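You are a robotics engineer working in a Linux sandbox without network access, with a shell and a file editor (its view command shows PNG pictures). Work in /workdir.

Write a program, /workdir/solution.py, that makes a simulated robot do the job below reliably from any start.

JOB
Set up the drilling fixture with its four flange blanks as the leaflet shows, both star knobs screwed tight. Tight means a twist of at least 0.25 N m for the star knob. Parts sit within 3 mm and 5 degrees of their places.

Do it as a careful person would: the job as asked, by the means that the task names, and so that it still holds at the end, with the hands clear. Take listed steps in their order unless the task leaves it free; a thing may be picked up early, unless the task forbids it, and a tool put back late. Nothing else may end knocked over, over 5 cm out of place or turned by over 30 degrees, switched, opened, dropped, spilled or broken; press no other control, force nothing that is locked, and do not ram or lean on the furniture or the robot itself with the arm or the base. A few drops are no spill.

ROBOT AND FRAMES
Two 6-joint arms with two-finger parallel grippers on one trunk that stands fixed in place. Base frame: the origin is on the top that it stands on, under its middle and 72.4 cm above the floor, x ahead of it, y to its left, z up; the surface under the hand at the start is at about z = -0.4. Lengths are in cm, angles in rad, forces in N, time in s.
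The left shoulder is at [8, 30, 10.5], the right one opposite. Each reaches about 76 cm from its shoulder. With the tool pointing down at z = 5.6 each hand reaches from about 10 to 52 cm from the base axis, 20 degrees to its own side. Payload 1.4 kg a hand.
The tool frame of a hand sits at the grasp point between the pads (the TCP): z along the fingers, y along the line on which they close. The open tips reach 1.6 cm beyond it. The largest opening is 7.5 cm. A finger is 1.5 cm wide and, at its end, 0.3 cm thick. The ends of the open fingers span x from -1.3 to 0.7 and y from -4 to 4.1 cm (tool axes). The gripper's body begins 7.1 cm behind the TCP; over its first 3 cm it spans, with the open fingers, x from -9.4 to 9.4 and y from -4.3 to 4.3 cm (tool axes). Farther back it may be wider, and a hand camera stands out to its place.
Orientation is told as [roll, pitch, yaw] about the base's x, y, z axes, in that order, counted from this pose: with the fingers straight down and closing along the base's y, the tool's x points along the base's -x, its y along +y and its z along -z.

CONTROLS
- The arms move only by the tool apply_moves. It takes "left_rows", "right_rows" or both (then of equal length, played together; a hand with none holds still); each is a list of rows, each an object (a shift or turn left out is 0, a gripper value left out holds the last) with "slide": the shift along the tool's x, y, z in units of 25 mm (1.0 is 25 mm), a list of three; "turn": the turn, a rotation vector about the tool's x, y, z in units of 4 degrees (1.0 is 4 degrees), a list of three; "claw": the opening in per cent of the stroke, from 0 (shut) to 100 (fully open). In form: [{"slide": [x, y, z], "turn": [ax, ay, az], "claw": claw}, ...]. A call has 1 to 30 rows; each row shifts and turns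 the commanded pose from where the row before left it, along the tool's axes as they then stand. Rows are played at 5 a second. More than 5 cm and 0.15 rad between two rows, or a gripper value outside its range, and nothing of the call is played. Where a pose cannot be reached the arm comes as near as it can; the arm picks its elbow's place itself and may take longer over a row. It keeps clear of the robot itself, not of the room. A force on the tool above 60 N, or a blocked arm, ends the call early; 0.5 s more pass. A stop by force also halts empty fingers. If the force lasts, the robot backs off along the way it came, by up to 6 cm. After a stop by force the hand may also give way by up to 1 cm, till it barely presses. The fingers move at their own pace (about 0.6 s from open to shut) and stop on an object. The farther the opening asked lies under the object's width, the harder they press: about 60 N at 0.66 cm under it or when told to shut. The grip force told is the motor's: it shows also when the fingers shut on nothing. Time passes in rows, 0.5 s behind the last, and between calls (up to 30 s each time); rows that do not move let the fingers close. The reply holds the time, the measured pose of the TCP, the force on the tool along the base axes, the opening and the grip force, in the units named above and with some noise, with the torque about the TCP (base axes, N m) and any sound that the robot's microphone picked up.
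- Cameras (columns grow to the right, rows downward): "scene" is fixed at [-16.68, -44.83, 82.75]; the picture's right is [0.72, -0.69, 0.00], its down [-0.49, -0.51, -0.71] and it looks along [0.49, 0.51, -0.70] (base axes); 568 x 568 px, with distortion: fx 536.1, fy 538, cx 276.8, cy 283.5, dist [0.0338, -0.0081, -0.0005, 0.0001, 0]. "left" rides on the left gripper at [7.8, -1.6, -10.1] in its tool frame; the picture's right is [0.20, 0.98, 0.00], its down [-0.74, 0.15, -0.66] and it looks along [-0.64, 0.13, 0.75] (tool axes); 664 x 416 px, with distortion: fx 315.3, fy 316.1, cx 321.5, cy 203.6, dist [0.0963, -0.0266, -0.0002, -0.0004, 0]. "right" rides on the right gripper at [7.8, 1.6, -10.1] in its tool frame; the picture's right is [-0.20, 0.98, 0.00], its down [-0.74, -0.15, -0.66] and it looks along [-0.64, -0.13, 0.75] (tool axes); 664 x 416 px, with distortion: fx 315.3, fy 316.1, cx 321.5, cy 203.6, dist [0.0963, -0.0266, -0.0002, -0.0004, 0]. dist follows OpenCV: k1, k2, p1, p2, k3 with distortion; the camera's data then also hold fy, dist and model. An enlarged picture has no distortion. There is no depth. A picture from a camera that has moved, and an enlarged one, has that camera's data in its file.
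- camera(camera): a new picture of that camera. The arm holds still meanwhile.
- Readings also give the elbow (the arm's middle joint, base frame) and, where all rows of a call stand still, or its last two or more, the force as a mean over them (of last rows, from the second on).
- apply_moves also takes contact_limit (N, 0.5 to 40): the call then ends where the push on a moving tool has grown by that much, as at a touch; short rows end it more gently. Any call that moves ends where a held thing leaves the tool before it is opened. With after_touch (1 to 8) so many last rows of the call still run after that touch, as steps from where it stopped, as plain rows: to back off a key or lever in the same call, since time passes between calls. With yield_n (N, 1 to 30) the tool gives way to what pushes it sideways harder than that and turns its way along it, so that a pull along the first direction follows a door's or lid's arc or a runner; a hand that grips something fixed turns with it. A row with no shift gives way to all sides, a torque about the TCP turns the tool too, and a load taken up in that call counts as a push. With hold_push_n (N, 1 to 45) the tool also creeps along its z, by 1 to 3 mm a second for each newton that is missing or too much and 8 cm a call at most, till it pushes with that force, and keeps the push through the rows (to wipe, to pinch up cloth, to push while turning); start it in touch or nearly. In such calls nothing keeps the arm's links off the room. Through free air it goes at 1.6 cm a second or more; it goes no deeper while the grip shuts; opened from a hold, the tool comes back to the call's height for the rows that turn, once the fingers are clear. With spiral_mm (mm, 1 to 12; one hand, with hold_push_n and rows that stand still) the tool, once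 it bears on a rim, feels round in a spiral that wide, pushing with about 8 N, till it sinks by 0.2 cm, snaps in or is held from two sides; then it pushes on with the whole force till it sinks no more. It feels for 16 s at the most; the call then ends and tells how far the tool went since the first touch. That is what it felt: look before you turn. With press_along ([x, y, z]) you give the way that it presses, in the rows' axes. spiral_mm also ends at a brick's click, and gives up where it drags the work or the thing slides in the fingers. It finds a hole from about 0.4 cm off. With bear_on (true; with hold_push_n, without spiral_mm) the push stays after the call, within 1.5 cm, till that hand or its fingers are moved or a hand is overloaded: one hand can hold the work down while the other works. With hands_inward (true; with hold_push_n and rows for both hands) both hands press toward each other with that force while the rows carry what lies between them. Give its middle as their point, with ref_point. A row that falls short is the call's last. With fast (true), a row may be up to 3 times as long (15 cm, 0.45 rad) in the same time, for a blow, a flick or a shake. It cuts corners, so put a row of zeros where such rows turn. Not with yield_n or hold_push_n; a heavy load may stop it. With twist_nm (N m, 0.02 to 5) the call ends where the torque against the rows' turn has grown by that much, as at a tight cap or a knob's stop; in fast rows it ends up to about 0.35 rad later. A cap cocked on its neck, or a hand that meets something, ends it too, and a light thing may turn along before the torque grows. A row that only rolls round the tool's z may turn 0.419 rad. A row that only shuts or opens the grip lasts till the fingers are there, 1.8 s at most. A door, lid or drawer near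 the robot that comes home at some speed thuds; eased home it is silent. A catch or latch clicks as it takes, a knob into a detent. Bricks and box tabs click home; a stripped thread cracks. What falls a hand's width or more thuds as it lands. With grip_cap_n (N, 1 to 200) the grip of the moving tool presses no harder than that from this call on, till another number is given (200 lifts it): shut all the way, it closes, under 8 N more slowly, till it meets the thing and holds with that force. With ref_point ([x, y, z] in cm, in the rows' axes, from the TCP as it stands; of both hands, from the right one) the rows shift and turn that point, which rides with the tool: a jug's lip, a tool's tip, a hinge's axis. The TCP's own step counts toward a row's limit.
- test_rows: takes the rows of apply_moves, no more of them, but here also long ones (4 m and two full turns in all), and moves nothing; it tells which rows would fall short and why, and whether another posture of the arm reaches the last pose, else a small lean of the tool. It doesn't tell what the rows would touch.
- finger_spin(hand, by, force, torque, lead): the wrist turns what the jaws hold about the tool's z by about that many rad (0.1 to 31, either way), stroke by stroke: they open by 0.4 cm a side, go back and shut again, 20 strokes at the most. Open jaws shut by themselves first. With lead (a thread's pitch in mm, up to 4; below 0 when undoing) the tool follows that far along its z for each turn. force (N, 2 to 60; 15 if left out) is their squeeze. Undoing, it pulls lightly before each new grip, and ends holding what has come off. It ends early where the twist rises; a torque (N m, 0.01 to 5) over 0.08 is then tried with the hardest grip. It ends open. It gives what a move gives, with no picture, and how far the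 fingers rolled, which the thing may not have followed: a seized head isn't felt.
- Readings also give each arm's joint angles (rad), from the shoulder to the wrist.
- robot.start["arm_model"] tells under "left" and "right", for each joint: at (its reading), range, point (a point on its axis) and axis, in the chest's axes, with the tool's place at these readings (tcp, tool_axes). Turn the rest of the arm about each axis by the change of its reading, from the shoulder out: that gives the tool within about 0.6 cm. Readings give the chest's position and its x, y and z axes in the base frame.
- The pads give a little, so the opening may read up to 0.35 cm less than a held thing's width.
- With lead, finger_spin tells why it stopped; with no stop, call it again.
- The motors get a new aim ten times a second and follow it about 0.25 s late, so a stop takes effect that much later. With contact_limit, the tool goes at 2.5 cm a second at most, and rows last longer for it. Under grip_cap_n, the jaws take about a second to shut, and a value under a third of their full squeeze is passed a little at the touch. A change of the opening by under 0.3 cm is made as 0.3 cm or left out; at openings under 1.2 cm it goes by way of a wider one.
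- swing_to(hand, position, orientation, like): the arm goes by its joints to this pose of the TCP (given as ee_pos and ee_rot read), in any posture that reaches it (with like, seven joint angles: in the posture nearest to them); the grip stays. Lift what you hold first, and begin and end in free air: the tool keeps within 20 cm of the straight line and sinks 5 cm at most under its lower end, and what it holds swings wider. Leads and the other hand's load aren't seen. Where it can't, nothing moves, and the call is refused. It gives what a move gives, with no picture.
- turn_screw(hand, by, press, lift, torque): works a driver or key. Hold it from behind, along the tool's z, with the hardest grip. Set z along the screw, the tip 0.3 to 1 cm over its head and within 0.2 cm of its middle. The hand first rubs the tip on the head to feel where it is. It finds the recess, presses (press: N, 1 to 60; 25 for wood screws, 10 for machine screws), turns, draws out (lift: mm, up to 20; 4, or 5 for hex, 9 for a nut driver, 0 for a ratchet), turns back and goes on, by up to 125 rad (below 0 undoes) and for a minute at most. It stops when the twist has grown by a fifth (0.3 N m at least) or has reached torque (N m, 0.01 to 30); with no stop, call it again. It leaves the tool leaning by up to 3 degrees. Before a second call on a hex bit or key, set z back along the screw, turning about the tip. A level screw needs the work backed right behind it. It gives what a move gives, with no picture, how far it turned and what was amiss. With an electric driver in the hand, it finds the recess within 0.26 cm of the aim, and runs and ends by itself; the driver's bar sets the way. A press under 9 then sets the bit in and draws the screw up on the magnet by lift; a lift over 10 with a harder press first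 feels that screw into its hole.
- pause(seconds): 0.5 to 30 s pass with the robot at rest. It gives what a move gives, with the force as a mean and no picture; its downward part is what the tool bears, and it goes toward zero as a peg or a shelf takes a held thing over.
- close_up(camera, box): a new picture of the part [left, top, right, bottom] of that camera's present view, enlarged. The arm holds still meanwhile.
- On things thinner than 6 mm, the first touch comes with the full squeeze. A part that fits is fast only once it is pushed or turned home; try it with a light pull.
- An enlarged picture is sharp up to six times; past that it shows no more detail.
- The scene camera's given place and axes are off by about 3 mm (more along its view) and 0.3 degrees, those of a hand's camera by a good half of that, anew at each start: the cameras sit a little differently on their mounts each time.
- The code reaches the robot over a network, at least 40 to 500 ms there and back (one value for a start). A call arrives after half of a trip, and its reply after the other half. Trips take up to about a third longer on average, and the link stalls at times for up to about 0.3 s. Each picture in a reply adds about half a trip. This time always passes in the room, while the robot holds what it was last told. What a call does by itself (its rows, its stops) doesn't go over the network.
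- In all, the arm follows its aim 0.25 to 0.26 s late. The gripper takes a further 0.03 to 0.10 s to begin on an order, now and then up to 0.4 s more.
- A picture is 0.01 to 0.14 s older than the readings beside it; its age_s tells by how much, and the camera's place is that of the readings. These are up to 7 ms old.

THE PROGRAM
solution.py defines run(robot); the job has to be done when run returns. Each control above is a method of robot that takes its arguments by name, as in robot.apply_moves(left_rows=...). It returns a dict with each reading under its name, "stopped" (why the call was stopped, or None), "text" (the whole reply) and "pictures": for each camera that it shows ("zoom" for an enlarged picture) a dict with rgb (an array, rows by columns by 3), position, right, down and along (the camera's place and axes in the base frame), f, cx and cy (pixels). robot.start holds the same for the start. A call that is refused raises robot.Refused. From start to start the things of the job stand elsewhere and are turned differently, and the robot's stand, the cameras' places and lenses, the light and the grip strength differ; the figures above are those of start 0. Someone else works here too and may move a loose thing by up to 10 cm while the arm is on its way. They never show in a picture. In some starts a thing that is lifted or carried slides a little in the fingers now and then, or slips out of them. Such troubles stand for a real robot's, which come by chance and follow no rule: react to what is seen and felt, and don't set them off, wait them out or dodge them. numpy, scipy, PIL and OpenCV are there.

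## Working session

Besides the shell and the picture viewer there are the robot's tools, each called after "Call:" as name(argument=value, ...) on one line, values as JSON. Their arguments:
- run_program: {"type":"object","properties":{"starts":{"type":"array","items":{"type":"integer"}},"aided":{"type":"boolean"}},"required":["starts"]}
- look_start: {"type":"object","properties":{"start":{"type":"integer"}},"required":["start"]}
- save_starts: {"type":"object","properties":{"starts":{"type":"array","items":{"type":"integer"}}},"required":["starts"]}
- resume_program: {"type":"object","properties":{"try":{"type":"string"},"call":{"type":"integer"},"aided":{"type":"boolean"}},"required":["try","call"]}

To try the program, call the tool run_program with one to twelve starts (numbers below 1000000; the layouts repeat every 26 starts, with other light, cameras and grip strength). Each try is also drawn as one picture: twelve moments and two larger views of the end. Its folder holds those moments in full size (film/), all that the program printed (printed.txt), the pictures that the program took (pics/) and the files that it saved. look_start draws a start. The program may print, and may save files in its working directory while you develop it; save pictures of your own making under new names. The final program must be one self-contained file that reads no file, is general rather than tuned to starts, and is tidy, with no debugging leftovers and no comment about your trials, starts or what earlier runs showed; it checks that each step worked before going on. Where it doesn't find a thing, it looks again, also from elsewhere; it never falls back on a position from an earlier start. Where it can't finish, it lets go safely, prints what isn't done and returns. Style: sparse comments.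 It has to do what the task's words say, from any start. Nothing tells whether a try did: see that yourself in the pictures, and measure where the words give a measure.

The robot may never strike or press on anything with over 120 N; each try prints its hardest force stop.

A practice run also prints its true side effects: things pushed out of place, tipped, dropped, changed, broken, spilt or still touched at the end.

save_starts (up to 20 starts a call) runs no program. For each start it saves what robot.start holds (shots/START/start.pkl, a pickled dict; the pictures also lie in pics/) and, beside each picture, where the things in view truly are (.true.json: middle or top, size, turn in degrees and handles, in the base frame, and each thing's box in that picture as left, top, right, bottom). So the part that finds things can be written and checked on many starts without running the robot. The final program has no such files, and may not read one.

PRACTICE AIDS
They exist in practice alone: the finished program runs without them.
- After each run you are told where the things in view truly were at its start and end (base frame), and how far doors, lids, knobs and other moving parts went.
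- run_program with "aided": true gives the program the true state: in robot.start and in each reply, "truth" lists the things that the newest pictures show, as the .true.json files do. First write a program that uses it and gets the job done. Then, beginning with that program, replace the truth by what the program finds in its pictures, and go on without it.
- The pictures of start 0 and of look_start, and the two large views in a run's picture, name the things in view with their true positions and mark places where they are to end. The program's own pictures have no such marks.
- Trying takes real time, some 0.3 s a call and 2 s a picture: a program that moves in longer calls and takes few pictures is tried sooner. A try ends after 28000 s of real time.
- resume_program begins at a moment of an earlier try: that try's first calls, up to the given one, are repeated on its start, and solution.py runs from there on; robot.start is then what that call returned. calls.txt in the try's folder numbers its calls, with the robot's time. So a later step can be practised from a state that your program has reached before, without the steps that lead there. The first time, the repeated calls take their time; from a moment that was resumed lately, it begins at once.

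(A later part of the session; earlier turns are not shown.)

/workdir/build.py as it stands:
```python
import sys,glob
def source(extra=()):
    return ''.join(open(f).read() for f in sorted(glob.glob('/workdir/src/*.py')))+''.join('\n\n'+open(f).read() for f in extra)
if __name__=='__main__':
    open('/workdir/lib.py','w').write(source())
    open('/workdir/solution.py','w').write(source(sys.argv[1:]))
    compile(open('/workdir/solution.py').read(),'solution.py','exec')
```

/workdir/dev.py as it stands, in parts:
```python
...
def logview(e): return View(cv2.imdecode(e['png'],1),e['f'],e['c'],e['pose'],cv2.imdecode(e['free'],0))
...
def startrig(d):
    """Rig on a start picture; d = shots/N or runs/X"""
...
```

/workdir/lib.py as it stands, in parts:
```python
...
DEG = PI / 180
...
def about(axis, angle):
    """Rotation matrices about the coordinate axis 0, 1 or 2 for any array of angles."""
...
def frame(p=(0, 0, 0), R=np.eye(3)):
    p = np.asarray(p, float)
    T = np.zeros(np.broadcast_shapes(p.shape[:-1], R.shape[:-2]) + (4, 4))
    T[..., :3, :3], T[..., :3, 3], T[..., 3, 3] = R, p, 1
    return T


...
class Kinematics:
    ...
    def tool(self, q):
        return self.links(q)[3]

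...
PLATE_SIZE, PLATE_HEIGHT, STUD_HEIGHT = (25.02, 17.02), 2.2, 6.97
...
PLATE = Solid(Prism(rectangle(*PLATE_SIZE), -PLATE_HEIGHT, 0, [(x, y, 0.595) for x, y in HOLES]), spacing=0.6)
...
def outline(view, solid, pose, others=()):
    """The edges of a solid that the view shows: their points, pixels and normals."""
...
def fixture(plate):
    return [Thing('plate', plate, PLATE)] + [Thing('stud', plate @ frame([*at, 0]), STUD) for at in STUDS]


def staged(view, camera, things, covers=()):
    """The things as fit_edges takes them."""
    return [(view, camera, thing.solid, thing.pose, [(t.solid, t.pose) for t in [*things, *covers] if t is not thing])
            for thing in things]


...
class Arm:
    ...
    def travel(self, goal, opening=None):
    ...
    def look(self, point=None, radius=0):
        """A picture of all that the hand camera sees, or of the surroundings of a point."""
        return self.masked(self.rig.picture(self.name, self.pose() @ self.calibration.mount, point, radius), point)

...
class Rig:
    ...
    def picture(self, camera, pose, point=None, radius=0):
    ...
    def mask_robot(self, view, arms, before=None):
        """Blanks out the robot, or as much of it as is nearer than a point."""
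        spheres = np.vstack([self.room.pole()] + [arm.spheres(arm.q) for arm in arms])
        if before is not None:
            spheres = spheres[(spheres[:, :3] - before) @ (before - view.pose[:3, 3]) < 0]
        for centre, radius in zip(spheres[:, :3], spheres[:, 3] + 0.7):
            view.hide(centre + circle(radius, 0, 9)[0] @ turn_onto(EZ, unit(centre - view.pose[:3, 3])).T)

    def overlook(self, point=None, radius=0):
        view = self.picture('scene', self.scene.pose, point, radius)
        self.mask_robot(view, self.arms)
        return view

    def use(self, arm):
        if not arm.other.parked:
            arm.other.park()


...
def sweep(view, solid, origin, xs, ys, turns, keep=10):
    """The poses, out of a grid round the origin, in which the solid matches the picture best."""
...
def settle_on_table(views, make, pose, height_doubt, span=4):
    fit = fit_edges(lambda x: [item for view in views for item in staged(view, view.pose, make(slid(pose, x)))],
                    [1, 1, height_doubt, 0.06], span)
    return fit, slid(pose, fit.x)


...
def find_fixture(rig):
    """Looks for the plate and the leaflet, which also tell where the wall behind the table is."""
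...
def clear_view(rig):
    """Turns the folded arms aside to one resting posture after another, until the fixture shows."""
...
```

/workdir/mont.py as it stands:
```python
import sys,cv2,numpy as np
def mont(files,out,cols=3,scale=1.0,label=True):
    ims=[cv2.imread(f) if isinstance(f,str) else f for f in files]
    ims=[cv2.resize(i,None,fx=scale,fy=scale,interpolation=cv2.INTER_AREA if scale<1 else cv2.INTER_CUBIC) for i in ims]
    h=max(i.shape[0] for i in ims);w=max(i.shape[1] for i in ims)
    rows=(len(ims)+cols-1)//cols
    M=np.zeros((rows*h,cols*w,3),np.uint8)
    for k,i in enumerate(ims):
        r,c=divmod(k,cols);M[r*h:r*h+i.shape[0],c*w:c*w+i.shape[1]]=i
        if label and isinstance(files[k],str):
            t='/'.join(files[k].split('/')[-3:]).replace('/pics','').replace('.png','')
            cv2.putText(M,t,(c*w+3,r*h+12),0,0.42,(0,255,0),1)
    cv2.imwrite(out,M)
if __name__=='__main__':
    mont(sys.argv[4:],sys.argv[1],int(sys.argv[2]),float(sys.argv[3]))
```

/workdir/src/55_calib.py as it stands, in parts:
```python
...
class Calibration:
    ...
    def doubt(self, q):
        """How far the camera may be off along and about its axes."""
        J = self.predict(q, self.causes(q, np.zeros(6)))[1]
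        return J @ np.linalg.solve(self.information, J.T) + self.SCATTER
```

```bash
cd /workdir && cat src/65_find.py src/75_survey.py
```

```text
# ---------------------------------------------------------------- finding the furniture

def turned_onto(view, things):
    """The camera's pose, turned so that the edges of the things fall on those in the picture."""
    wide = View(np.zeros((1200, 1200, 1), np.uint8), view.f, (600, 600), view.pose)
    found = [(pose, outline(wide, solid, pose, others))
             for _, _, solid, pose, others in staged(wide, view.pose, things)]
    points = np.vstack([apply(inverse(view.pose) @ pose, edges[0]) for pose, edges in found]).astype(np.float32)
    normals = doubled(np.vstack([edges[2] for _, edges in found])).astype(np.float32)
    field, best = view.edge_field(3), []
    for roll in np.arange(-9, 9.1, 1.5):
        turns = Rotation.from_rotvec(np.array(list(itertools.product(*[np.arange(-9, 9.1, 0.9)] * 2, [roll]))) * DEG)
        scores = (sample(field, view.pixels(points @ turns.as_matrix())) * normals).sum((1, 2))
        best.append((scores.max(), turns[int(scores.argmax())].as_matrix()))
    return view.pose @ frame(R=max(best, key=lambda pair: pair[0])[1])


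def locate_camera(view, things, covers, sigma):
    """Fits the camera's pose to the things in its picture, from further starts while the fit is poor."""
    def fitted(start, span, least=0.0):
        fit = fit_edges(lambda x: staged(view, nudged(start, x), things, covers),
                        np.maximum(sigma, least * np.repeat([1, 0.04], 3)), span * view.f)
        fit.camera = nudged(start, fit.x)
        fit.merit = fit.score * fit.count / (fit.count + 5) - 0.04 * norm(difference(view.pose, fit.camera) / sigma)
        return fit

    def starts():
        yield view.pose, 0.04
        yield turned_onto(view, things), 0.025
        for shift in np.vstack([np.zeros(3), np.eye(3), -np.eye(3)]) * 1.5:
            sight = things[0].pose[:3, 3] - best.camera[:3, 3]
            yield frame(best.camera[:3, 3] + shift, turn_onto(sight, sight - shift) @ best.camera[:3, :3]), 0.04

    best = fitted(view.pose, 0.015)
    for start, span in itertools.takewhile(lambda _: best.merit < (0.66 if len(things) < 4 else 0.57), starts()):
        best = max(best, fitted(start, span, 1.0), key=lambda fit: fit.merit + 0.03 * (fit is best))
    return best


def sweep(view, solid, origin, xs, ys, turns, keep=10):
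    """The poses, out of a grid round the origin, in which the solid matches the picture best."""
    field, found = view.edge_field(1.6), []
    bands = np.array_split(ys, int(np.ptp(ys) / 25) + 1)
    for R, band in itertools.product(turns, bands):
        spots = apply(origin, [(x, y, 0) for x in xs for y in band])
        pose = frame(spots.mean(0), origin[:3, :3] @ R)
        points, along = solid.edges(apply(inverse(pose), view.pose[:3, 3]))
        points, along = (v[::len(points) // 70 + 1] @ pose[:3, :3].T for v in (points, along))
        tangents = view.project(pose[:3, 3] + points + 0.01 * along) - view.project(pose[:3, 3] + points)
        uv = view.pixels(np.float32(apply(inverse(view.pose), spots))[:, None] + np.float32(points @ view.pose[:3, :3]))
        scores = -sample(field, uv).reshape(len(spots), -1) @ doubled(unit(tangents)).ravel()
        scores /= view.shows(uv).sum(1) + 0.4 * len(points)
        found.append((scores.max(), frame(spots[scores.argmax()], pose[:3, :3])))
    return [pose for _, pose in sorted(found, key=lambda pair: -pair[0])[:keep]]


def slid(pose, x):
    """The pose shifted by the first three values and turned about the vertical by the fourth."""
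    return frame(pose[:3, 3] + x[:3], about(2, x[3]) @ pose[:3, :3])


def settle_on_table(views, make, pose, height_doubt, span=4):
    fit = fit_edges(lambda x: [item for view in views for item in staged(view, view.pose, make(slid(pose, x)))],
                    [1, 1, height_doubt, 0.06], span)
    return fit, slid(pose, fit.x)


def find_plate(rig, whole):
    guesses = sweep(whole, PLATE, frame([0, 0, rig.room.level + PLATE_HEIGHT]), np.arange(20, 52, 0.7),
                    np.arange(-44, 44, 0.7), about(2, np.arange(-180, 0, 4) * DEG))
    tried = [settle_on_table([whole], fixture, pose, 0.6) for pose in guesses]
    for _, pose in sorted(tried, key=lambda pair: -pair[0].score * pair[0].count / (pair[0].count + 100))[:3]:
        fit, pose = settle_on_table([rig.overlook(pose[:3, 3], 17)], fixture, pose, 1.0, 6)
        if fit.score > 0.5 and fit.count > 120:
            return pose
    return None


def find_leaflet(room, view):
    origin = room.plate @ frame([0, 0, -PLATE_HEIGHT])
    guesses = sweep(view, LEAFLET, origin, np.arange(-22, 22, 0.8), np.arange(13, 36, 0.7),
                    about(2, np.arange(-30, 31, 2.5) * DEG) @ about(0, LEAFLET_SLOPE))
    tried = [settle_on_table([view], lambda at: [Thing('leaflet', at, LEAFLET)], pose, 0.1) for pose in guesses]
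    _, pose = max(tried, key=lambda pair: pair[0].score * pair[0].count / (pair[0].count + 60))
    return Thing('leaflet', pose, LEAFLET)


def find_board(room, view, solid, side):
    origin = room.plate @ frame([28 * side, 7, -PLATE_HEIGHT])
    guesses = sweep(view.facing(origin[:3, 3], 26, 6), solid, origin, np.arange(-9, 9, 0.6), np.arange(-12, 12, 0.6),
                    about(2, np.arange(-45, 46, 5) * DEG), 4)
    tried = [settle_on_table([view], lambda at: [Thing('board', at, solid)], pose, 0.1, 7) for pose in guesses]
    fit, pose = max(tried, key=lambda pair: pair[0].weakest * pair[0].count / (pair[0].count + 40))
    return fit.weakest * fit.count / (fit.count + 20), Thing('board', pose, solid)


# ---------------------------------------------------------------- keeping track of the parts

COUNTS = {'pin': 4, 'ball': 1, 'puck': 1, 'spring': 2, 'flange': 4, 'clamp': 2, 'washer': 2, 'knob': 2}


def crossing(first, second):
    """Where the lines of sight of two sightings pass each other, and how closely."""
    rays = unit([first.centre() - first.eye, second.centre() - second.eye])
    A = rays.T * [1, -1]
    along = np.linalg.solve(A.T @ A + 0.02 * np.eye(2), A.T @ (second.centre() - first.centre()))
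    ends = np.array([first.centre(), second.centre()]) + np.clip(along, -2.6, 2.6)[:, None] * rays
    return ends.mean(0), norm(ends[0] - ends[1])


class Survey:
    """Gathers sightings from all cameras and keeps the likeliest ones as the room's loose parts."""
    SURE, SETTLED = 0.16, 0.5

    def __init__(self, rig):
        self.rig, self.room, self.sightings, self.refuted, self.last_taken = rig, rig.room, [], [], None
        cells = np.array(list(itertools.product(np.arange(-63, 64, 3.0), np.arange(-45, 43, 3.0), [-PLATE_HEIGHT])))
        cells[(abs(cells[:, :2]) < np.divide(PLATE_SIZE, 2)).all(1), 2] = 0
        cells = cells[self.room.is_open(apply(self.room.plate, cells))]
        self.cells = apply(self.room.plate, cells)
        self.likely = np.exp(-(cells[:, 0] / 50) ** 4 - (cells[:, 1] / 33) ** 4) + 0.02
        self.unseen = self.likely.copy()

    def wanted(self, kind):
        taken = self.room.fitted + [arm.held for arm in self.rig.arms if arm.held]
        return COUNTS[kind] - sum(thing.kind == kind for thing in taken)

    def missing(self):
        return [kind for kind in COUNTS if
                sum(thing.kind == kind and thing.weight > self.SURE for thing in self.room.loose) < self.wanted(kind)]

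    def choose(self):
        self.room.loose = chosen = []
        for thing in sorted(self.sightings, key=lambda t: -t.weight):
            if sum(other.kind == thing.kind for other in chosen) < self.wanted(thing.kind) and not any(
                    block.distance(thing.centre()) < -0.1 or norm(other.centre()[:2] - thing.centre()[:2]) < 1
                    for other in chosen for block in other.blocks()):
                chosen.append(thing)

    def add(self, thing):
        refuted = sum(t.kind == thing.kind and norm(t.centre() - thing.centre()) < 2 for t in self.refuted)
        thing.quality *= 0.4 ** refuted
        thing.weight = thing.quality
        for other in self.sightings:
            middle, gap = crossing(thing, other)
            if other.kind == thing.kind and gap < 1.1:
                apart = norm(thing.centre() - other.centre())
                both = other.weight + thing.weight * (norm(thing.eye - other.eye) > 3)
                other.weight = max(other.weight, thing.weight, min(both, 2.5 * max(other.quality, thing.quality)))
                if thing.quality > other.quality:
                    other.pose, other.quality, other.eye = thing.pose, thing.quality, thing.eye
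                if apart > 1:
                    other.pose = shifted(other.pose, middle - other.centre())
                break
        else:
            self.sightings.append(thing)
        self.choose()

    def forget(self, thing):
        self.sightings = [other for other in self.sightings if other is not thing and (
            other in self.room.loose or norm(other.centre() - thing.centre()) > 3)]
        self.choose()

    def refute(self, thing):
        self.refuted.append(thing)
        self.forget(thing)
        self.doubt(thing.centre(), 10)

    def doubt(self, point, radius):
        """Marks the surroundings of a point as not yet seen."""
        self.unseen = np.maximum(self.unseen, 2 / (1 + (norm((self.cells - point)[:, :2], axis=1) / radius) ** 3))

    def visible(self, view):
        eye = view.pose[:3, 3]
        ring = self.cells[:, None] + np.array([(1.5, 0, 0), (-1.5, 0, 0), (0, 1.5, 0), (0, -1.5, 0), (0, 0, 3)])
        shown = view.shows(view.project(ring)).all(1) & (apply(inverse(view.pose), self.cells)[:, 2] > 8)
        lines = self.cells[:, None] + np.array([1, 2.5, 4])[:, None] * unit(eye - self.cells)[:, None]
        for thing in self.room.furniture:
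            if thing.kind in ('plate', 'board'):
                shown &= (thing.blocks()[0].distance(lines + 0.5 * EZ) > 0).all(1) | (
                    thing.blocks()[0].distance(self.cells + 0.5 * EZ) < 0)
        return shown * np.clip(view.f / norm(self.cells - eye, axis=1) / 7 - 0.65, 0, 0.9)

    def note(self, view):
        room, bare = self.room, self.room.bare(view)
        known = [thing for thing in room.loose if thing.weight > self.SETTLED]
        for thing in search(room, bare, notable_points(room, bare), list(filter(self.wanted, COUNTS)), known, 0.38):
            self.add(thing)
        if room.fitted and self.last_taken in self.missing():
            points = fixture_points(room, view, self.last_taken)
            for thing in search(room, unexplained(room, view), points, [self.last_taken], known, 0.45):
                self.add(thing)
        self.unseen *= 1 - self.visible(bare)

    def from_above(self):
        """Searches enlarged scene pictures of what is not yet seen."""
        waiting = self.unseen * self.room.bare(self.rig.overlook()).shows(self.rig.scene.project(self.cells + EZ))
        while waiting.max() > 0.3 and self.missing():
            uv = self.rig.scene.project(self.cells)
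            middle = np.argmax((cdist(uv, uv, 'chebyshev') < 80) @ waiting)
            view = self.rig.overlook(self.cells[middle], 100 / self.rig.scene.f * apply(
                inverse(self.rig.scene.pose), self.cells[middle])[2])
            self.note(view)
            waiting[(abs(uv - uv[middle]) < 80).all(1)] = 0
        for thing in list(self.room.loose):
            if thing.weight < self.SURE:
                self.note(self.rig.overlook(thing.centre(), 2 * thing.solid.reach))

    def from_nearby(self):
        """Takes a hand camera to where it sees most of what is not yet seen."""
        options = []
        for cell in self.rig.random.choice(len(self.cells), 6, p=self.unseen ** 2 / (self.unseen ** 2).sum()):
            for arm in self.rig.arms:
                for q in arm.viewpoints(self.cells[cell], 20, 40, 100)[:6]:
                    gain = self.unseen @ self.visible(arm.outlook(q))
                    options.append((gain / (1 + 0.1 * abs(q - arm.q).max()), arm, q))
        for _, arm, q in sorted(options, key=lambda option: -option[0])[:5]:
            with contextlib.suppress(Trouble):
                self.rig.use(arm)
                arm.travel(q)
                return self.note(arm.look())
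        return None

    def complete(self, kinds=tuple(COUNTS), views=20):
        """Looks on until all parts of these kinds are found."""
        for count in range(views):
            if set(kinds) & set(self.missing()):
                if count == 10:
                    self.unseen, self.room.long_lost = np.maximum(self.unseen, self.likely), self.last_taken
                    for arm in self.rig.arms:
                        self.rig.use(arm)
                if count in (0, 10):
                    self.from_above()
                else:
                    self.from_nearby()
        return not set(kinds) & set(self.missing())


def find_fixture(rig):
    """Looks for the plate and the leaflet, which also tell where the wall behind the table is."""
    room, whole = rig.room, rig.overlook()
    plate = find_plate(rig, whole)
    if plate is not None:
        room.plate, room.level = plate, plate[2, 3] - PLATE_HEIGHT
        room.furniture = fixture(plate) + [find_leaflet(room, whole)]
    return plate is not None


def clear_view(rig):
    """Turns the folded arms aside to one resting posture after another, until the fixture shows."""
    for choice in (0, 1, 2, 3, -2):
        for arm in rig.arms:
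            arm.rest = arm.resting_postures()[choice]
            if abs(arm.rest[0] - arm.q[0]) > 0.2:
                for yaw in (arm.q[0], arm.rest[0]):
                    arm.travel(np.r_[yaw, arm.FOLDED[1:]])
            arm.park()
        if find_fixture(rig):
            return
    if rig.room.plate is None:
        raise Trouble('the fixture plate is not in sight')


def look_round(rig):
    """Finds the furniture, calibrates both arms on the plate and takes stock of the parts."""
    room = rig.room
    if not find_fixture(rig):
        clear_view(rig)
    # With the wall known, the arms have more postures to choose from.
    clear_view(rig)
    places = [apply(room.plate, (28 * side, 7, -1)) for _, side in BOARDS]
    boards = [find_board(room, rig.overlook(place, 22), *board) for place, board in zip(places, BOARDS)]
    views = []
    for arm in sorted(rig.arms, key=lambda a: -norm(a.true.base - room.plate[:3, 3])):
        views += arm.calibrate()
        for k, place in enumerate(places):
            for q in arm.viewpoints(place, 30, 45)[:2]:
                if boards[k][0] < 0.5:
                    with contextlib.suppress(Trouble):
                        arm.travel(q)
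                        boards[k] = max(boards[k], find_board(room, arm.look(), *BOARDS[k]), key=lambda pair: pair[0])
        arm.park()
    room.origin = np.mean([arm.true.base - arm.nominal.base for arm in rig.arms], axis=0)
    room.furniture += [board for score, board in boards if score > 0.25]
    survey = Survey(rig)
    survey.from_above()
    for view in views:
        if survey.missing():
            survey.note(view)
    survey.complete()
    room.unknown_height = 0
    return survey
```

```bash
cd /workdir && cat > t_fp.py <<'E'
from dev import *
import multiprocessing as mp
def f(d):
    cv2.setNumThreads(1)
    try: rig=startrig(d)
    except Exception as e: return d,None
    whole=rig.overlook()
    guesses = sweep(whole, PLATE, frame([0, 0, rig.room.level + PLATE_HEIGHT]), np.arange(20, 52, 0.7), np.arange(-44, 44, 0.7), about(2, np.arange(-180, 0, 4) * DEG))
    tried = [settle_on_table([whole], fixture, pose, 0.6) for pose in guesses]
    out=[]
    for _, pose in sorted(tried, key=lambda pair: -pair[0].score * pair[0].count / (pair[0].count + 100))[:3]:
        fit, pose = settle_on_table([rig.overlook(pose[:3, 3], 17)], fixture, pose, 1.0, 6)
        out.append((fit.score,fit.count,pose))
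    s,c,p=max(out,key=lambda o:o[0]*o[1]/(o[1]+60))
    v=rig.picture('scene',rig.scene.pose,p[:3,3],17);n0=sum(len(outline(v,so,po,ot)[0]) for _,_,so,po,ot in staged(v,v.pose,fixture(p)));rig.mask_robot(v,[]);n=sum(len(outline(v,so,po,ot)[0]) for _,_,so,po,ot in staged(v,v.pose,fixture(p)))
    return d,(round(s,2),c,n,n0,rig.scene.pose[:3,3].round())
D={d.split('/')[-1]:d for d in glob.glob('shots/*')}
for d in glob.glob('runs/*'):
    if os.path.exists(d+'/pics/000_scene.png'): D.setdefault(d.split('start')[-1],d)
with mp.Pool(os.cpu_count()) as P: R=[r for r in P.map(f,list(D.values())) if r[1]]
print(len(R))
for r in sorted(R,key=lambda r:r[1][2]/r[1][3])[:10]: print(r)
print()
for r in sorted(R,key=lambda r:r[1][0])[:8]: print(r)
E
nproc; timeout 570 python t_fp.py
```

```text
2
165
('runs/041_start175', (np.float64(0.71), 221, 221, 430, array([-43.,  -4., 122.])))
('shots/1053', (np.float64(0.63), 301, 301, 428, array([-91., -35., 127.])))
('shots/32', (np.float64(0.66), 401, 401, 428, array([-91.,  69., 109.])))
('runs/037_start180', (np.float64(0.65), 409, 409, 429, array([-52.,  11., 117.])))
('shots/1027', (np.float64(0.52), 414, 414, 427, array([-44.,  11.,  78.])))
('shots/1116', (np.float64(0.72), 419, 419, 428, array([-73.,  20.,  95.])))
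('runs/030_start65', (np.float64(0.77), 426, 426, 429, array([-35., -16.,  79.])))
('shots/3', (np.float64(0.67), 421, 421, 421, array([-45.,  72.,  95.])))
('shots/1039', (np.float64(0.78), 379, 430, 430, array([-18.,  33.,  97.])))
('shots/1009', (np.float64(0.62), 428, 428, 428, array([ 29.,  81., 103.])))

('runs/030_start50', (np.float64(0.18), 235, 422, 422, array([59., 67., 94.])))
('shots/1105', (np.float64(0.22), 257, 430, 430, array([53., 64., 95.])))
('shots/1064', (np.float64(0.23), 182, 429, 429, array([ 72., 119., 147.])))
('shots/1157', (np.float64(0.24), 239, 428, 428, array([ 58.,  90., 119.])))
('shots/13', (np.float64(0.28), 202, 430, 430, array([ 49.,  92., 120.])))
('shots/1059', (np.float64(0.29), 160, 428, 428, array([ 56.,  93., 119.])))
('shots/1038', (np.float64(0.32), 184, 427, 427, array([ 72.,  99., 110.])))
('shots/1007', (np.float64(0.32), 162, 428, 428, array([54., 68., 93.])))
```

```bash
cd /workdir && cat src/55_calib.py && sed -n 1,43p src/50_room.py && sed -n 53,100p src/50_room.py && cat > t_a.py <<'E'
from dev import *
np.set_printoptions(precision=2,suppress=True)
rig=startrig('shots/0');a=rig.arms[0]
print(a.true.low,a.true.high)
for q in (a.q,a.FOLDED,a.WORKING,np.array([0,-.2,1.6,1.5,0,0]),np.array([0,0,1.6,1.5,0,0])):
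    c=a.true.tool(q)@a.calibration.mount;print(q,a.true.tool(q)[:3,3],c[:3,3],c[:3,2],np.sqrt(np.diag(a.calibration.doubt(q))))
E
python t_a.py; grep -n "def facing" -A14 src/40_view.py; head -20 src/10_base.py
```

```text
# ---------------------------------------------------------------- arms

class Calibration:
    """Learns where a hand truly is from where its camera is seen to be.

    The values are a shift and a tilt of the base, a shift and turn of the camera on its mount
    and, for each joint, an offset, a yield to weight and a play that follows weight or motion.
    """
    SHIFT, MOUNT, JOINTS, TILT = slice(0, 3), slice(3, 9), slice(9, 33), slice(33, 35)
    SIGMA = np.r_[[1.2, 0.8, 0.7], [0.15] * 3, [0.003] * 3,
                  np.array([1, 1, 2, 3, 3, 3, 0.01, 0.1, 0.3, 0.4, 0.4, 0.1,
                            0.01, 0.1, 0.1, 0.2, 0.3, 0.3, 0.1, 0.05, 0.05, 0.1, 0.3, 0.6, 0.2, 0.3]) * DEG]
    SCATTER = np.diag([0.06] * 3 + [0.003] * 3) ** 2

    def __init__(self, kinematics, mount):
        self.nominal, self.given_mount = kinematics, mount
        self.kinematics, self.mount = copy.copy(kinematics), mount
        self.values, self.expected = np.zeros((2, len(self.SIGMA)))
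        self.expected[self.TILT] = 0, -0.8 * DEG
        self.prior = np.diag(self.SIGMA ** -2.0)
        self.information = self.prior
        self.sightings = []

    def causes(self, q, heading):
        torques = self.nominal.weight_torques(q)
        return np.array([np.ones(6), torques, np.tanh(torques / 0.05), heading])

    def error(self, causes):
        return (causes * self.values[self.JOINTS].reshape(4, 6)).sum(0)

    def predict(self, q, causes):
        """The camera's pose, and how it changes with the values."""
        q = q + self.error(causes)
        camera = self.kinematics.tool(q) @ self.mount
        into = np.kron(np.eye(2), camera[:3, :3].T)
        by_joint = into @ self.kinematics.jacobian(q, camera[:3, 3])
        by_tilt = into @ np.hstack([np.cross([EX, EY], camera[:3, 3] - self.kinematics.base), [EX, EY]]).T
        return camera, np.hstack([into[:, :3], np.eye(6), *(by_joint * cause for cause in causes), by_tilt])

    def add_mount(self, fit):
        self.prior[self.MOUNT, self.MOUNT] = np.linalg.inv(fit.spread)
        self.expected[self.MOUNT] = fit.x
        self.update()

    def add(self, q, heading, camera, spread):
        self.sightings.append((q, self.causes(q, heading), camera, np.linalg.inv(spread + self.SCATTER)))
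        for robust in [False] * (2 if len(self.sightings) < 8 else 0) + [True]:
            self.update(robust)

    def update(self, robust=True):
        self.information, pull = self.prior.copy(), self.prior @ (self.expected - self.values)
        for q, causes, seen, weight in self.sightings:
            camera, J = self.predict(q, causes)
            off = difference(camera, seen)
            weighted = J.T @ weight / (1 + robust * off @ weight @ off / 25)
            self.information += weighted @ J
            pull += weighted @ off
        self.values = self.values + np.linalg.solve(self.information, pull)
        self.kinematics.base = self.nominal.base + self.values[self.SHIFT]
        self.kinematics.tilt = rot([*self.values[self.TILT], 0])
        self.mount = nudged(self.given_mount, self.values[self.MOUNT])

    def doubt(self, q):
        """How far the camera may be off along and about its axes."""
        J = self.predict(q, self.causes(q, np.zeros(6)))[1]
        return J @ np.linalg.solve(self.information, J.T) + self.SCATTER


# ---------------------------------------------------------------- the room

class Trouble(Exception):
    """A step did not work."""


class Thing:
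    def __init__(self, kind, pose, solid=None):
        self.kind, self.pose, self.solid = kind, pose, solid or SOLIDS[kind]
        self.setbacks = 0

    def centre(self):
        return apply(self.pose, self.solid.middle)

    def flipped(self):
        heights = self.solid.pieces[0].corners()[:, 2]
        return Thing(self.kind, self.pose @ frame((heights.min() + heights.max()) * EZ, about(0, PI)))

    def blocks(self):
        return [block.moved(self.pose) for block in self.solid.blocks]


def fixture(plate):
    return [Thing('plate', plate, PLATE)] + [Thing('stud', plate @ frame([*at, 0]), STUD) for at in STUDS]


def staged(view, camera, things, covers=()):
    """The things as fit_edges takes them."""
    return [(view, camera, thing.solid, thing.pose, [(t.solid, t.pose) for t in [*things, *covers] if t is not thing])
            for thing in things]


class Room:
    def __init__(self):
        self.level, self.origin, self.plate = -0.4, np.zeros(3), None
        self.furniture, self.loose, self.fitted = [], [], []
        self.unknown_height, self.long_lost = 6.5, None

    def things(self):
        return self.furniture + self.loose + self.fitted

        good &= (abs(apply(inverse(self.plate), points)[:, :2]) < [64, 46]).all(1)
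        for thing in self.furniture:
            if thing.kind == 'leaflet':
                local = apply(inverse(thing.pose), points)
                good &= (local[:, 2] > -0.5) | (abs(local[:, 0]) > 21 - local[:, 2] / 2)
        return good

    def over_plate(self, point):
        return (abs(apply(inverse(self.plate), point)[:2]) < np.divide(PLATE_SIZE, 2)).all()

    def gap_to_fitted(self, points):
        return min((block.distance(points).min() for thing in self.fitted for block in thing.blocks()), default=9)

    def has_room_for(self, thing):
        """Whether a sighted thing neither is a fitted part nor reaches into one."""
        sight, hull = unit(thing.centre() - thing.eye), apply(thing.pose, thing.solid.hull)
        return (self.gap_to_fitted(thing.centre()) > -0.4 and self.gap_to_fitted(hull) > -0.9 and
                all(norm(np.cross(t.centre() - thing.eye, sight)) > 0.7 for t in self.fitted if t.kind == thing.kind))

    def bare(self, view):
        """A copy of the view without the leaflet, the lugs and what stands on the plate."""
        view = View(view.rgb, view.f, view.centre, view.pose, view.free.copy())
        for thing in self.furniture + self.fitted:
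            if thing.kind not in ('plate', 'board'):
                view.hide(apply(thing.pose, thing.solid.hull + 0.15 * np.sign(thing.solid.hull - thing.solid.middle)))
        for side in (-1, 1):
            view.hide(apply(self.plate, LUG * [side, 1, 1]))
        return view

    def pole(self):
        return POLE + [*self.origin, 0]

    def walls(self):
        """The wall behind the table, which runs about as the plate and the leaflet do."""
        feet = [thing.pose @ frame(R=about(0, -LEAFLET_SLOPE)) for thing in self.furniture if thing.kind == 'leaflet']
        wall = slab(300, 40, -99, 99, (0, 42.5))
        return [wall.moved(blend(self.plate @ frame(22.5 * EY), foot, 0.5)) for foot in feet]

    def blocks(self, without=()):
        table = slab(400, 400, self.level - 50, self.level + self.unknown_height)
        return ([table] + [block.moved(frame(self.origin)) for block in STAND] + self.walls() +
                [block for thing in self.things() if thing not in without for block in thing.blocks()])
[-3.02 -1.54  0.03 -1.54 -1.54 -2.06] [2.58 2.06 3.05 1.54 1.54 2.06]
[-0.01  0.44  1.34  1.37 -0.02  0.02] [39.74 29.29 11.25] [32.12 27.8  21.54] [ 0.63  0.12 -0.76] [1.21 1.31 1.48 0.07 0.05 0.05]
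[ 0.   -0.5   2.    1.45  0.    0.  ] [19.6  30.   16.96] [10.06 28.37 25.47] [ 0.77  0.13 -0.62] [1.12 1.19 1.44 0.07 0.05 0.05]
[0.  0.5 1.4 1.2 0.  0. ] [42.37 30.    7.24] [34.21 28.37 17.08] [ 0.67  0.13 -0.73] [1.22 1.41 1.48 0.07 0.05 0.05]
[ 0.  -0.2  1.6  1.5  0.   0. ] [27.34 30.   22.07] [17.39 28.37 30.09] [ 0.8   0.13 -0.58] [1.14 1.14 1.5  0.07 0.05 0.05]
[0.  0.  1.6 1.5 0.  0. ] [29.26 30.   17.99] [21.1  28.37 27.84] [ 0.67  0.13 -0.73] [1.15 1.22 1.44 0.07 0.05 0.05]
58:    def facing(self, point, radius, scale):
59-        """The part round a point as an upright camera aimed at it would see it, at scale pixels a cm."""
60-        sight = point - self.pose[:3, 3]
61-        right = unit(np.cross(sight, EZ) + 1e-9 * EX)
62-        R = np.array([right, np.cross(unit(sight), right), unit(sight)]).T
63-        half, f = int(radius * scale), scale * norm(sight)
64-        warp = self.matrix() @ self.pose[:3, :3].T @ R @ np.linalg.inv([[f, 0, half], [0, f, half], [0, 0, 1]])
65-        over = int(np.clip(self.f / f + 0.7, 1, 4))
66-        shrink = np.array([[1, 0, (1 - over) / 2], [0, 1, (1 - over) / 2], [0, 0, over]])
67-        size = 2 * half + 1
68-        rgb = cv2.warpPerspective(self.rgb, warp @ shrink, (size * over,) * 2,
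69-                                  flags=cv2.WARP_INVERSE_MAP | cv2.INTER_CUBIC, borderMode=cv2.BORDER_REPLICATE)
70-        free = cv2.warpPerspective(self.free, warp, (size, size), flags=cv2.WARP_INVERSE_MAP | cv2.INTER_NEAREST)
71-        rgb = cv2.resize(rgb, (size, size), interpolation=cv2.INTER_AREA)
72-        return View(rgb, f, (half, half), frame(self.pose[:3, 3], R), free)
"""Sets up the drilling fixture as its leaflet shows. Lengths are in cm, angles in rad."""
import contextlib
import copy
import functools
import itertools
from types import SimpleNamespace

import cv2
import numpy as np
from scipy import ndimage
from scipy.optimize import linear_sum_assignment
from scipy.spatial import ConvexHull
from scipy.spatial.distance import cdist
from scipy.spatial.transform import Rotation

PI = np.pi
DEG = PI / 180
EX, EY, EZ = np.eye(3)
norm = np.linalg.norm
```

```bash
cd /workdir && cat > exp/byhand.py <<'E'
import pickle
def run(robot):
    rig=Rig(robot);out=[]
    if not find_fixture(rig): clear_view(rig)
    clear_view(rig)
    for arm,yaw in itertools.product(rig.arms,(0.1,0.8)):
        rig.use(arm)
        arm.travel(np.array([-arm.side*yaw,0,1.6,1.5,0,0]))
        v=arm.look();out.append(dict(arm=arm.name,q=arm.q,png=cv2.imencode('.png',v.rgb)[1],free=cv2.imencode('.png',v.free)[1],f=v.f,c=v.centre,pose=v.pose,doubt=arm.calibration.doubt(arm.q)))
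    pickle.dump((rig.room.plate,out),open('byhand.pkl','wb'))
E
python build.py exp/byhand.py; sed -n 1,57p src/40_view.py; sed -n 20,100p src/10_base.py
```

```text
# ---------------------------------------------------------------- pictures

OPPONENT = np.array([[1 / 3, 1 / 3, 1 / 3], [1, -1, 0], [0.5, 0.5, -1]])


def camera_pose(picture):
    u, _, vt = np.linalg.svd(np.array([picture['right'], picture['down'], picture['along']], float).T)
    return frame(picture['position'], u @ vt)


def sample(image, uv):
    flat = np.asarray(uv, np.float32).reshape(-1, 2)
    rows = np.zeros((len(flat) // 1024 + 1, 1024, 2), np.float32)
    rows.reshape(-1, 2)[:len(flat)] = flat
    values = cv2.remap(image, rows, None, cv2.INTER_LINEAR).reshape((-1,) + image.shape[2:])
    return values[:len(flat)].reshape(np.shape(uv)[:-1] + image.shape[2:])


class View:
    """A picture without distortion. 'free' marks the pixels that the robot does not cover."""

    def __init__(self, rgb, f, centre, pose, free=None):
        self.rgb, self.f, self.centre, self.pose = rgb, f, np.array(centre, float), pose
        self.free = np.ones(rgb.shape[:2], np.uint8) if free is None else free
        self.free[:2] = self.free[-2:] = self.free[:, :2] = self.free[:, -2:] = 0
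        self._slopes = None

    def pixels(self, local):
        return self.centre + self.f * local[..., :2] / np.maximum(local[..., 2:], 0.5)

    def project(self, points):
        return self.pixels(apply(inverse(self.pose), points))

    def rays(self, uv):
        flat = (np.asarray(uv, float) - self.centre) / self.f
        return np.concatenate([flat, np.ones(flat.shape[:-1] + (1,))], -1) @ self.pose[:3, :3].T

    def on_level(self, uv, z):
        rays = self.rays(uv)
        return self.pose[:3, 3] + rays * (z - self.pose[2, 3]) / np.minimum(rays[..., 2:], -1e-3)

    def shows(self, uv):
        cell = np.clip(np.round(uv), 0, np.array(self.free.shape[::-1]) - 1).astype(int)
        return self.free[cell[..., 1], cell[..., 0]] > 0

    def hide(self, points):
        """Marks what the points span in the picture as covered."""
        local = apply(inverse(self.pose), points)
        if local[:, 2].min() > 0.5:
            corners = np.clip(np.round(self.pixels(local)), -9000, 9000).astype(np.int32)
            cv2.fillConvexPoly(self.free, cv2.convexHull(corners), 0)

    def matrix(self):
        return np.array([[self.f, 0, self.centre[0]], [0, self.f, self.centre[1]], [0, 0, 1]])



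# ---------------------------------------------------------------- geometry

def unit(v):
    v = np.asarray(v, float)
    return v / np.maximum(norm(v, axis=-1, keepdims=True), 1e-12)


def wrap(angle, period=2 * PI):
    return (angle + period / 2) % period - period / 2


def rot(vector):
    return cv2.Rodrigues(np.asarray(vector, float))[0]


def rotvec(R):
    return Rotation.from_matrix(R).as_rotvec()


def about(axis, angle):
    """Rotation matrices about the coordinate axis 0, 1 or 2 for any array of angles."""
    c, s = np.cos(angle), np.sin(angle)
    i, j = (axis + 1) % 3, (axis + 2) % 3
    R = np.zeros(np.shape(angle) + (3, 3))
    R[..., axis, axis] = 1
    R[..., i, i] = R[..., j, j] = c
    R[..., j, i], R[..., i, j] = s, -s
    return R


def turn_onto(a, b):
    """The smallest rotation that takes direction a to direction b."""
    axis = np.cross(a, b)
    return rot(unit(axis) * np.arctan2(norm(axis), np.dot(a, b)))


def angle_between(a, b):
    return np.arctan2(norm(np.cross(a, b)), np.dot(a, b))


def frame(p=(0, 0, 0), R=np.eye(3)):
    p = np.asarray(p, float)
    T = np.zeros(np.broadcast_shapes(p.shape[:-1], R.shape[:-2]) + (4, 4))
    T[..., :3, :3], T[..., :3, 3], T[..., 3, 3] = R, p, 1
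    return T


def inverse(T):
    R = np.swapaxes(T[..., :3, :3], -1, -2)
    return frame(-(R @ T[..., :3, 3:])[..., 0], R)


def apply(T, points):
    return np.asarray(points, float) @ T[:3, :3].T + T[:3, 3]


def shifted(T, by):
    return frame(T[..., :3, 3] + by, T[..., :3, :3])


def blend(A, B, s):
    R = A[:3, :3] @ rot(s * rotvec(A[:3, :3].T @ B[:3, :3]))
    return frame(A[:3, 3] + s * (B[:3, 3] - A[:3, 3]), R)


def difference(A, B):
    """Shift and turn that lead from pose A to pose B, in A's axes."""
    D = inverse(A) @ B
    return np.r_[D[:3, 3], rotvec(D[:3, :3])]


def nudged(T, step):
    return T @ frame(step[:3], rot(step[3:6]))
```

Call:
run_program(starts=[0,13,24,175,20])

```text
start 0: the program ran to its end; ended at 41 s after 21 calls; force stops 0; side effects: none; picture: runs/042_start0/film.png
truly, at the start (base frame, cm): locating pin middle [50.4, 10.5, 1.4], turned 160.0 degrees; flange blank middle [11.5, -0.6, 0.7], turned 161.0 degrees; locating pin middle [30.3, 31.0, 1.4], turned -128.0 degrees; flange blank middle [28.1, -28.5, 0.7], turned 54.0 degrees; locating pin middle [36.5, 26.2, 1.4], turned -31.0 degrees; flange blank middle [14.0, 18.2, 0.7], turned 75.0 degrees; locating pin middle [14.1, 35.1, 1.4], turned 143.0 degrees; flange blank middle [25.5, -12.8, 0.7], turned -48.0 degrees; tooling ball middle [44.4, 55.7, 2.2], turned 151.0 degrees; brass setting puck middle [46.8, -4.1, 1.5], turned -139.0 degrees; lift spring middle [43.8, 25.1, 1.1], turned -43.0 degrees; bridge clamp middle [45.1, -29.0, 0.5], turned 86.0 degrees; thick washer middle [57.3, 35.8, 0.0], turned -159.0 degrees; lift spring middle [27.1, 38.0, 1.1], turned 179.0 degrees; bridge clamp middle [7.8, -10.9, 0.5], turned 112.0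 degrees; thick washer middle [19.0, 24.2, 0.0], turned 125.0 degrees
truly, at the end (base frame, cm): locating pin middle [50.4, 10.5, 1.4], turned 160.0 degrees; flange blank middle [11.5, -0.6, 0.7], turned 161.0 degrees; locating pin middle [30.3, 31.0, 1.4], turned -128.0 degrees; flange blank middle [28.1, -28.5, 0.7], turned 54.0 degrees; locating pin middle [36.5, 26.2, 1.4], turned -31.0 degrees; flange blank middle [14.0, 18.2, 0.7], turned 75.0 degrees; locating pin middle [14.1, 35.1, 1.4], turned 143.0 degrees; flange blank middle [25.5, -12.8, 0.7], turned -48.0 degrees; tooling ball middle [44.4, 55.7, 2.2], turned 151.0 degrees; brass setting puck middle [46.8, -4.1, 1.5], turned -139.0 degrees; lift spring middle [43.8, 25.1, 1.1], turned -43.0 degrees; bridge clamp middle [45.1, -29.0, 0.5], turned 86.0 degrees; thick washer middle [57.3, 35.8, 0.0], turned -159.0 degrees; lift spring middle [27.1, 38.0, 1.1], turned 179.0 degrees; bridge clamp middle [7.8, -10.9, 0.5], turned 112.0 degrees; thick washer middle [19.0, 24.2, 0.0], turned 125.0 degrees

start 13: the program ran to its end; ended at 43 s after 27 calls; force stops 0; side effects: none; picture: runs/042_start13/film.png
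truly, at the start (base frame, cm): locating pin middle [34.9, 34.4, 1.5], turned -1.0 degrees; flange blank middle [6.5, -11.0, 0.8], turned 153.0 degrees; locating pin middle [40.7, 31.1, 1.5], turned 65.0 degrees; flange blank middle [0.6, 12.1, 0.8], turned 35.0 degrees; locating pin middle [32.3, 23.9, 1.5], turned 166.0 degrees; flange blank middle [18.9, 16.9, 0.8], turned 132.0 degrees; locating pin middle [39.1, -9.5, 1.5], turned -24.0 degrees; flange blank middle [13.5, 8.5, 0.8], turned -8.0 degrees; tooling ball middle [71.6, 21.0, 0.8], turned -114.0 degrees; brass setting puck middle [60.8, 35.0, 2.2], turned -95.0 degrees; lift spring middle [48.4, 5.4, 1.3], turned 76.0 degrees; bridge clamp middle [16.4, -18.8, 0.8], turned -133.0 degrees; thick washer middle [43.1, 44.3, 0.1], turned -155.0 degrees; lift spring middle [47.8, 38.9, 1.3], turned -159.0 degrees; bridge clamp middle [23.6, -7.8, 0.7], turned -24.0 degrees; thick washer middle [41.5, 23.9, 0.1], turned 26.0 degrees
truly, at the end (base frame, cm): locating pin middle [34.9, 34.4, 1.5], turned -1.0 degrees; flange blank middle [6.5, -11.0, 0.8], turned 153.0 degrees; locating pin middle [40.7, 31.1, 1.5], turned 65.0 degrees; flange blank middle [0.6, 12.1, 0.8], turned 35.0 degrees; locating pin middle [32.3, 23.9, 1.5], turned 166.0 degrees; flange blank middle [18.9, 16.9, 0.8], turned 132.0 degrees; locating pin middle [39.1, -9.5, 1.5], turned -24.0 degrees; flange blank middle [13.5, 8.5, 0.8], turned -8.0 degrees; tooling ball middle [71.6, 21.0, 0.8], turned -114.0 degrees; brass setting puck middle [60.8, 35.0, 2.2], turned -95.0 degrees; lift spring middle [48.4, 5.4, 1.3], turned 76.0 degrees; bridge clamp middle [16.4, -18.8, 0.8], turned -133.0 degrees; thick washer middle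 [43.1, 44.3, 0.1], turned -155.0 degrees; lift spring middle [47.8, 38.9, 1.3], turned -159.0 degrees; bridge clamp middle [23.6, -7.8, 0.7], turned -24.0 degrees; thick washer middle [41.5, 23.9, 0.1], turned 26.0 degrees

start 24: the program ran to its end; ended at 47 s after 29 calls; force stops 0; side effects: none; picture: runs/042_start24/film.png
truly, at the start (base frame, cm): flange blank middle [16.2, 25.7, 0.3], turned -133.0 degrees; locating pin middle [47.7, 12.4, 1.0], turned 23.0 degrees; flange blank middle [19.8, 16.4, 0.3], turned -137.0 degrees; locating pin middle [46.2, 24.2, 1.0], turned 27.0 degrees; flange blank middle [7.9, 8.1, 0.3], turned -19.0 degrees; locating pin middle [49.4, 2.6, 1.0], turned -147.0 degrees; flange blank middle [0.8, -10.8, 0.3], turned -154.0 degrees; tooling ball middle [61.9, 35.6, 1.8], turned 177.0 degrees; brass setting puck middle [35.0, 25.8, 1.1], turned 105.0 degrees; lift spring middle [43.9, 43.3, 0.7], turned 143.0 degrees; bridge clamp middle [30.7, -9.0, 0.1], turned -159.0 degrees; thick washer middle [64.3, 42.8, -0.4], turned -131.0 degrees; lift spring middle [25.1, 21.4, 0.7], turned -134.0 degrees; bridge clamp middle [-8.6, 17.9, 0.1], turned -123.0 degrees; thick washer middle [60.2, 46.5, -0.4], turned -168.0 degrees; star knob middle [29.9, 38.8, 0.4], turned 179.0 degrees
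truly, at the end (base frame, cm): locating pin middle [42.2, 1.5, 1.0], turned -89.0 degrees; flange blank middle [16.2, 25.7, 0.3], turned -133.0 degrees; locating pin middle [47.7, 12.4, 1.0], turned 23.0 degrees; flange blank middle [19.8, 16.4, 0.3], turned -137.0 degrees; locating pin middle [46.2, 24.2, 1.0], turned 27.0 degrees; flange blank middle [7.9, 8.1, 0.3], turned -19.0 degrees; locating pin middle [49.4, 2.6, 1.0], turned -147.0 degrees; flange blank middle [0.8, -10.8, 0.3], turned -154.0 degrees; tooling ball middle [61.9, 35.6, 1.8], turned 177.0 degrees; brass setting puck middle [35.0, 25.8, 1.1], turned 105.0 degrees; lift spring middle [43.9, 43.3, 0.7], turned 143.0 degrees; bridge clamp middle [30.7, -9.0, 0.1], turned -159.0 degrees; thick washer middle [64.3, 42.8, -0.4], turned -131.0 degrees; lift spring middle [25.1, 21.4, 0.7], turned -134.0 degrees; bridge clamp middle [-8.6, 17.9, 0.1], turned -123.0 degrees; thick washer middle [60.2, 46.5, -0.4], turned -168.0 degrees

start 175: the program ran to its end; ended at 45 s after 21 calls; force stops 0; side effects: none; picture: runs/042_start175/film.png
truly, at the start (base frame, cm): locating pin middle [50.2, 2.6, 1.9], turned -93.0 degrees; flange blank middle [36.7, -9.5, 1.1], turned -143.0 degrees; locating pin middle [65.8, 42.1, 1.9], turned 60.0 degrees; flange blank middle [12.5, -7.6, 1.1], turned 124.0 degrees; locating pin middle [51.1, 44.1, 1.9], turned 30.0 degrees; flange blank middle [3.1, -13.7, 1.1], turned 34.0 degrees; locating pin middle [55.8, 13.7, 1.9], turned -158.0 degrees; flange blank middle [12.8, 8.8, 1.1], turned -103.0 degrees; tooling ball middle [54.2, 6.5, 2.6], turned -80.0 degrees; brass setting puck middle [60.9, 19.4, 2.0], turned -105.0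 degrees; lift spring middle [37.6, 30.1, 1.6], turned -58.0 degrees; bridge clamp middle [23.4, -18.6, 1.6], turned -121.0 degrees; thick washer middle [31.5, 30.7, 0.4], turned -5.0 degrees; bridge clamp middle [28.6, -21.7, 1.6], turned -121.0 degrees; thick washer middle [49.0, 16.0, 0.4], turned 77.0 degrees; star knob middle [33.3, 49.7, 1.2], turned -117.0 degrees
truly, at the end (base frame, cm): locating pin middle [50.2, 2.6, 1.9], turned -93.0 degrees; flange blank middle [36.7, -9.5, 1.1], turned -143.0 degrees; locating pin middle [65.8, 42.1, 1.9], turned 60.0 degrees; flange blank middle [12.5, -7.6, 1.1], turned 124.0 degrees; locating pin middle [51.1, 44.1, 1.9], turned 30.0 degrees; flange blank middle [3.1, -13.7, 1.1], turned 34.0 degrees; locating pin middle [55.8, 13.7, 1.9], turned -158.0 degrees; flange blank middle [12.8, 8.8, 1.1], turned -103.0 degrees; tooling ball middle [54.2, 6.5, 2.6], turned -80.0 degrees; brass setting puck middle [60.9, 19.4, 2.0], turned -105.0 degrees; lift spring middle [37.6, 30.1, 1.6], turned -58.0 degrees; bridge clamp middle [23.4, -18.6, 1.6], turned -121.0 degrees; thick washer middle [31.5, 30.7, 0.4], turned -5.0 degrees; lift spring middle [23.6, 36.7, 1.6], turned -113.0 degrees; bridge clamp middle [28.6, -21.7, 1.6], turned -121.0 degrees; thick washer middle [49.0, 16.0, 0.4], turned 77.0 degrees

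start 20: the program ran to its end; ended at 43 s after 21 calls; force stops 0; side effects: none; picture: runs/042_start20/film.png
truly, at the start (base frame, cm): locating pin middle [39.3, 26.7, 1.7], turned -135.0 degrees; flange blank middle [51.9, -34.6, 1.0], turned 180.0 degrees; flange blank middle [24.2, -56.9, 1.0], turned 106.0 degrees; locating pin middle [27.6, 9.2, 1.7], turned -133.0 degrees; flange blank middle [28.6, -39.3, 1.0], turned 113.0 degrees; locating pin middle [10.1, 9.7, 1.7], turned -154.0 degrees; flange blank middle [53.0, -60.5, 1.0], turned -2.0 degrees; tooling ball middle [51.9, 7.2, 0.9], turned -82.0 degrees; brass setting puck middle [33.7, 25.9, 1.8], turned 158.0 degrees; lift spring middle [47.0, -20.3, 1.4], turned 3.0 degrees; bridge clamp middle [13.5, -48.7, 0.8], turned -64.0 degrees; lift spring middle [28.3, -4.5, 1.4], turned -176.0 degrees; bridge clamp middle [34.8, -51.0, 0.8], turned -85.0 degrees; thick washer middle [52.9, 14.1, 0.3], turned -104.0 degrees; star knob middle [14.2, -14.2, 1.1], turned 88.0 degrees; star knob middle [20.4, 11.4, 1.1], turned -70.0 degrees
truly, at the end (base frame, cm): locating pin middle [39.3, 26.7, 1.7], turned -135.0 degrees; flange blank middle [51.9, -34.6, 1.0], turned 180.0 degrees; locating pin middle [61.2, 18.8, 1.7], turned 150.0 degrees; locating pin middle [27.6, 9.2, 1.7], turned -133.0 degrees; flange blank middle [28.6, -39.3, 1.0], turned 113.0 degrees; locating pin middle [10.1, 9.7, 1.7], turned -154.0 degrees; flange blank middle [53.0, -60.5, 1.0], turned -2.0 degrees; tooling ball middle [51.9, 7.2, 0.9], turned -82.0 degrees; brass setting puck middle [33.7, 25.9, 1.8], turned 158.0 degrees; lift spring middle [47.0, -20.3, 1.4], turned 3.0 degrees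; bridge clamp middle [13.5, -48.7, 0.8], turned -64.0 degrees; lift spring middle [28.3, -4.5, 1.4], turned -176.0 degrees; bridge clamp middle [34.8, -51.0, 0.8], turned -85.0 degrees; thick washer middle [52.9, 14.1, 0.3], turned -104.0 degrees; star knob middle [14.2, -14.2, 1.1], turned 88.0 degrees; star knob middle [20.4, 11.4, 1.1], turned -70.0 degrees
```

```bash
cd /workdir && python build.py && cat > t_a.py <<'E'
from dev import *
I=[]
for n in (0,13,24,175,20):
    plate,out=pickle.load(open(f'runs/042_start{n}/byhand.pkl','rb'))
    I.append(np.hstack([cv2.resize((logview(e).rgb*(.6+.4*logview(e).free[...,None])).astype(np.uint8)[...,::-1],(332,208)) for e in out]))
cv2.imwrite('/tmp/a.png',np.vstack(I))
E
python t_a.py
```

```text
(no output)
```

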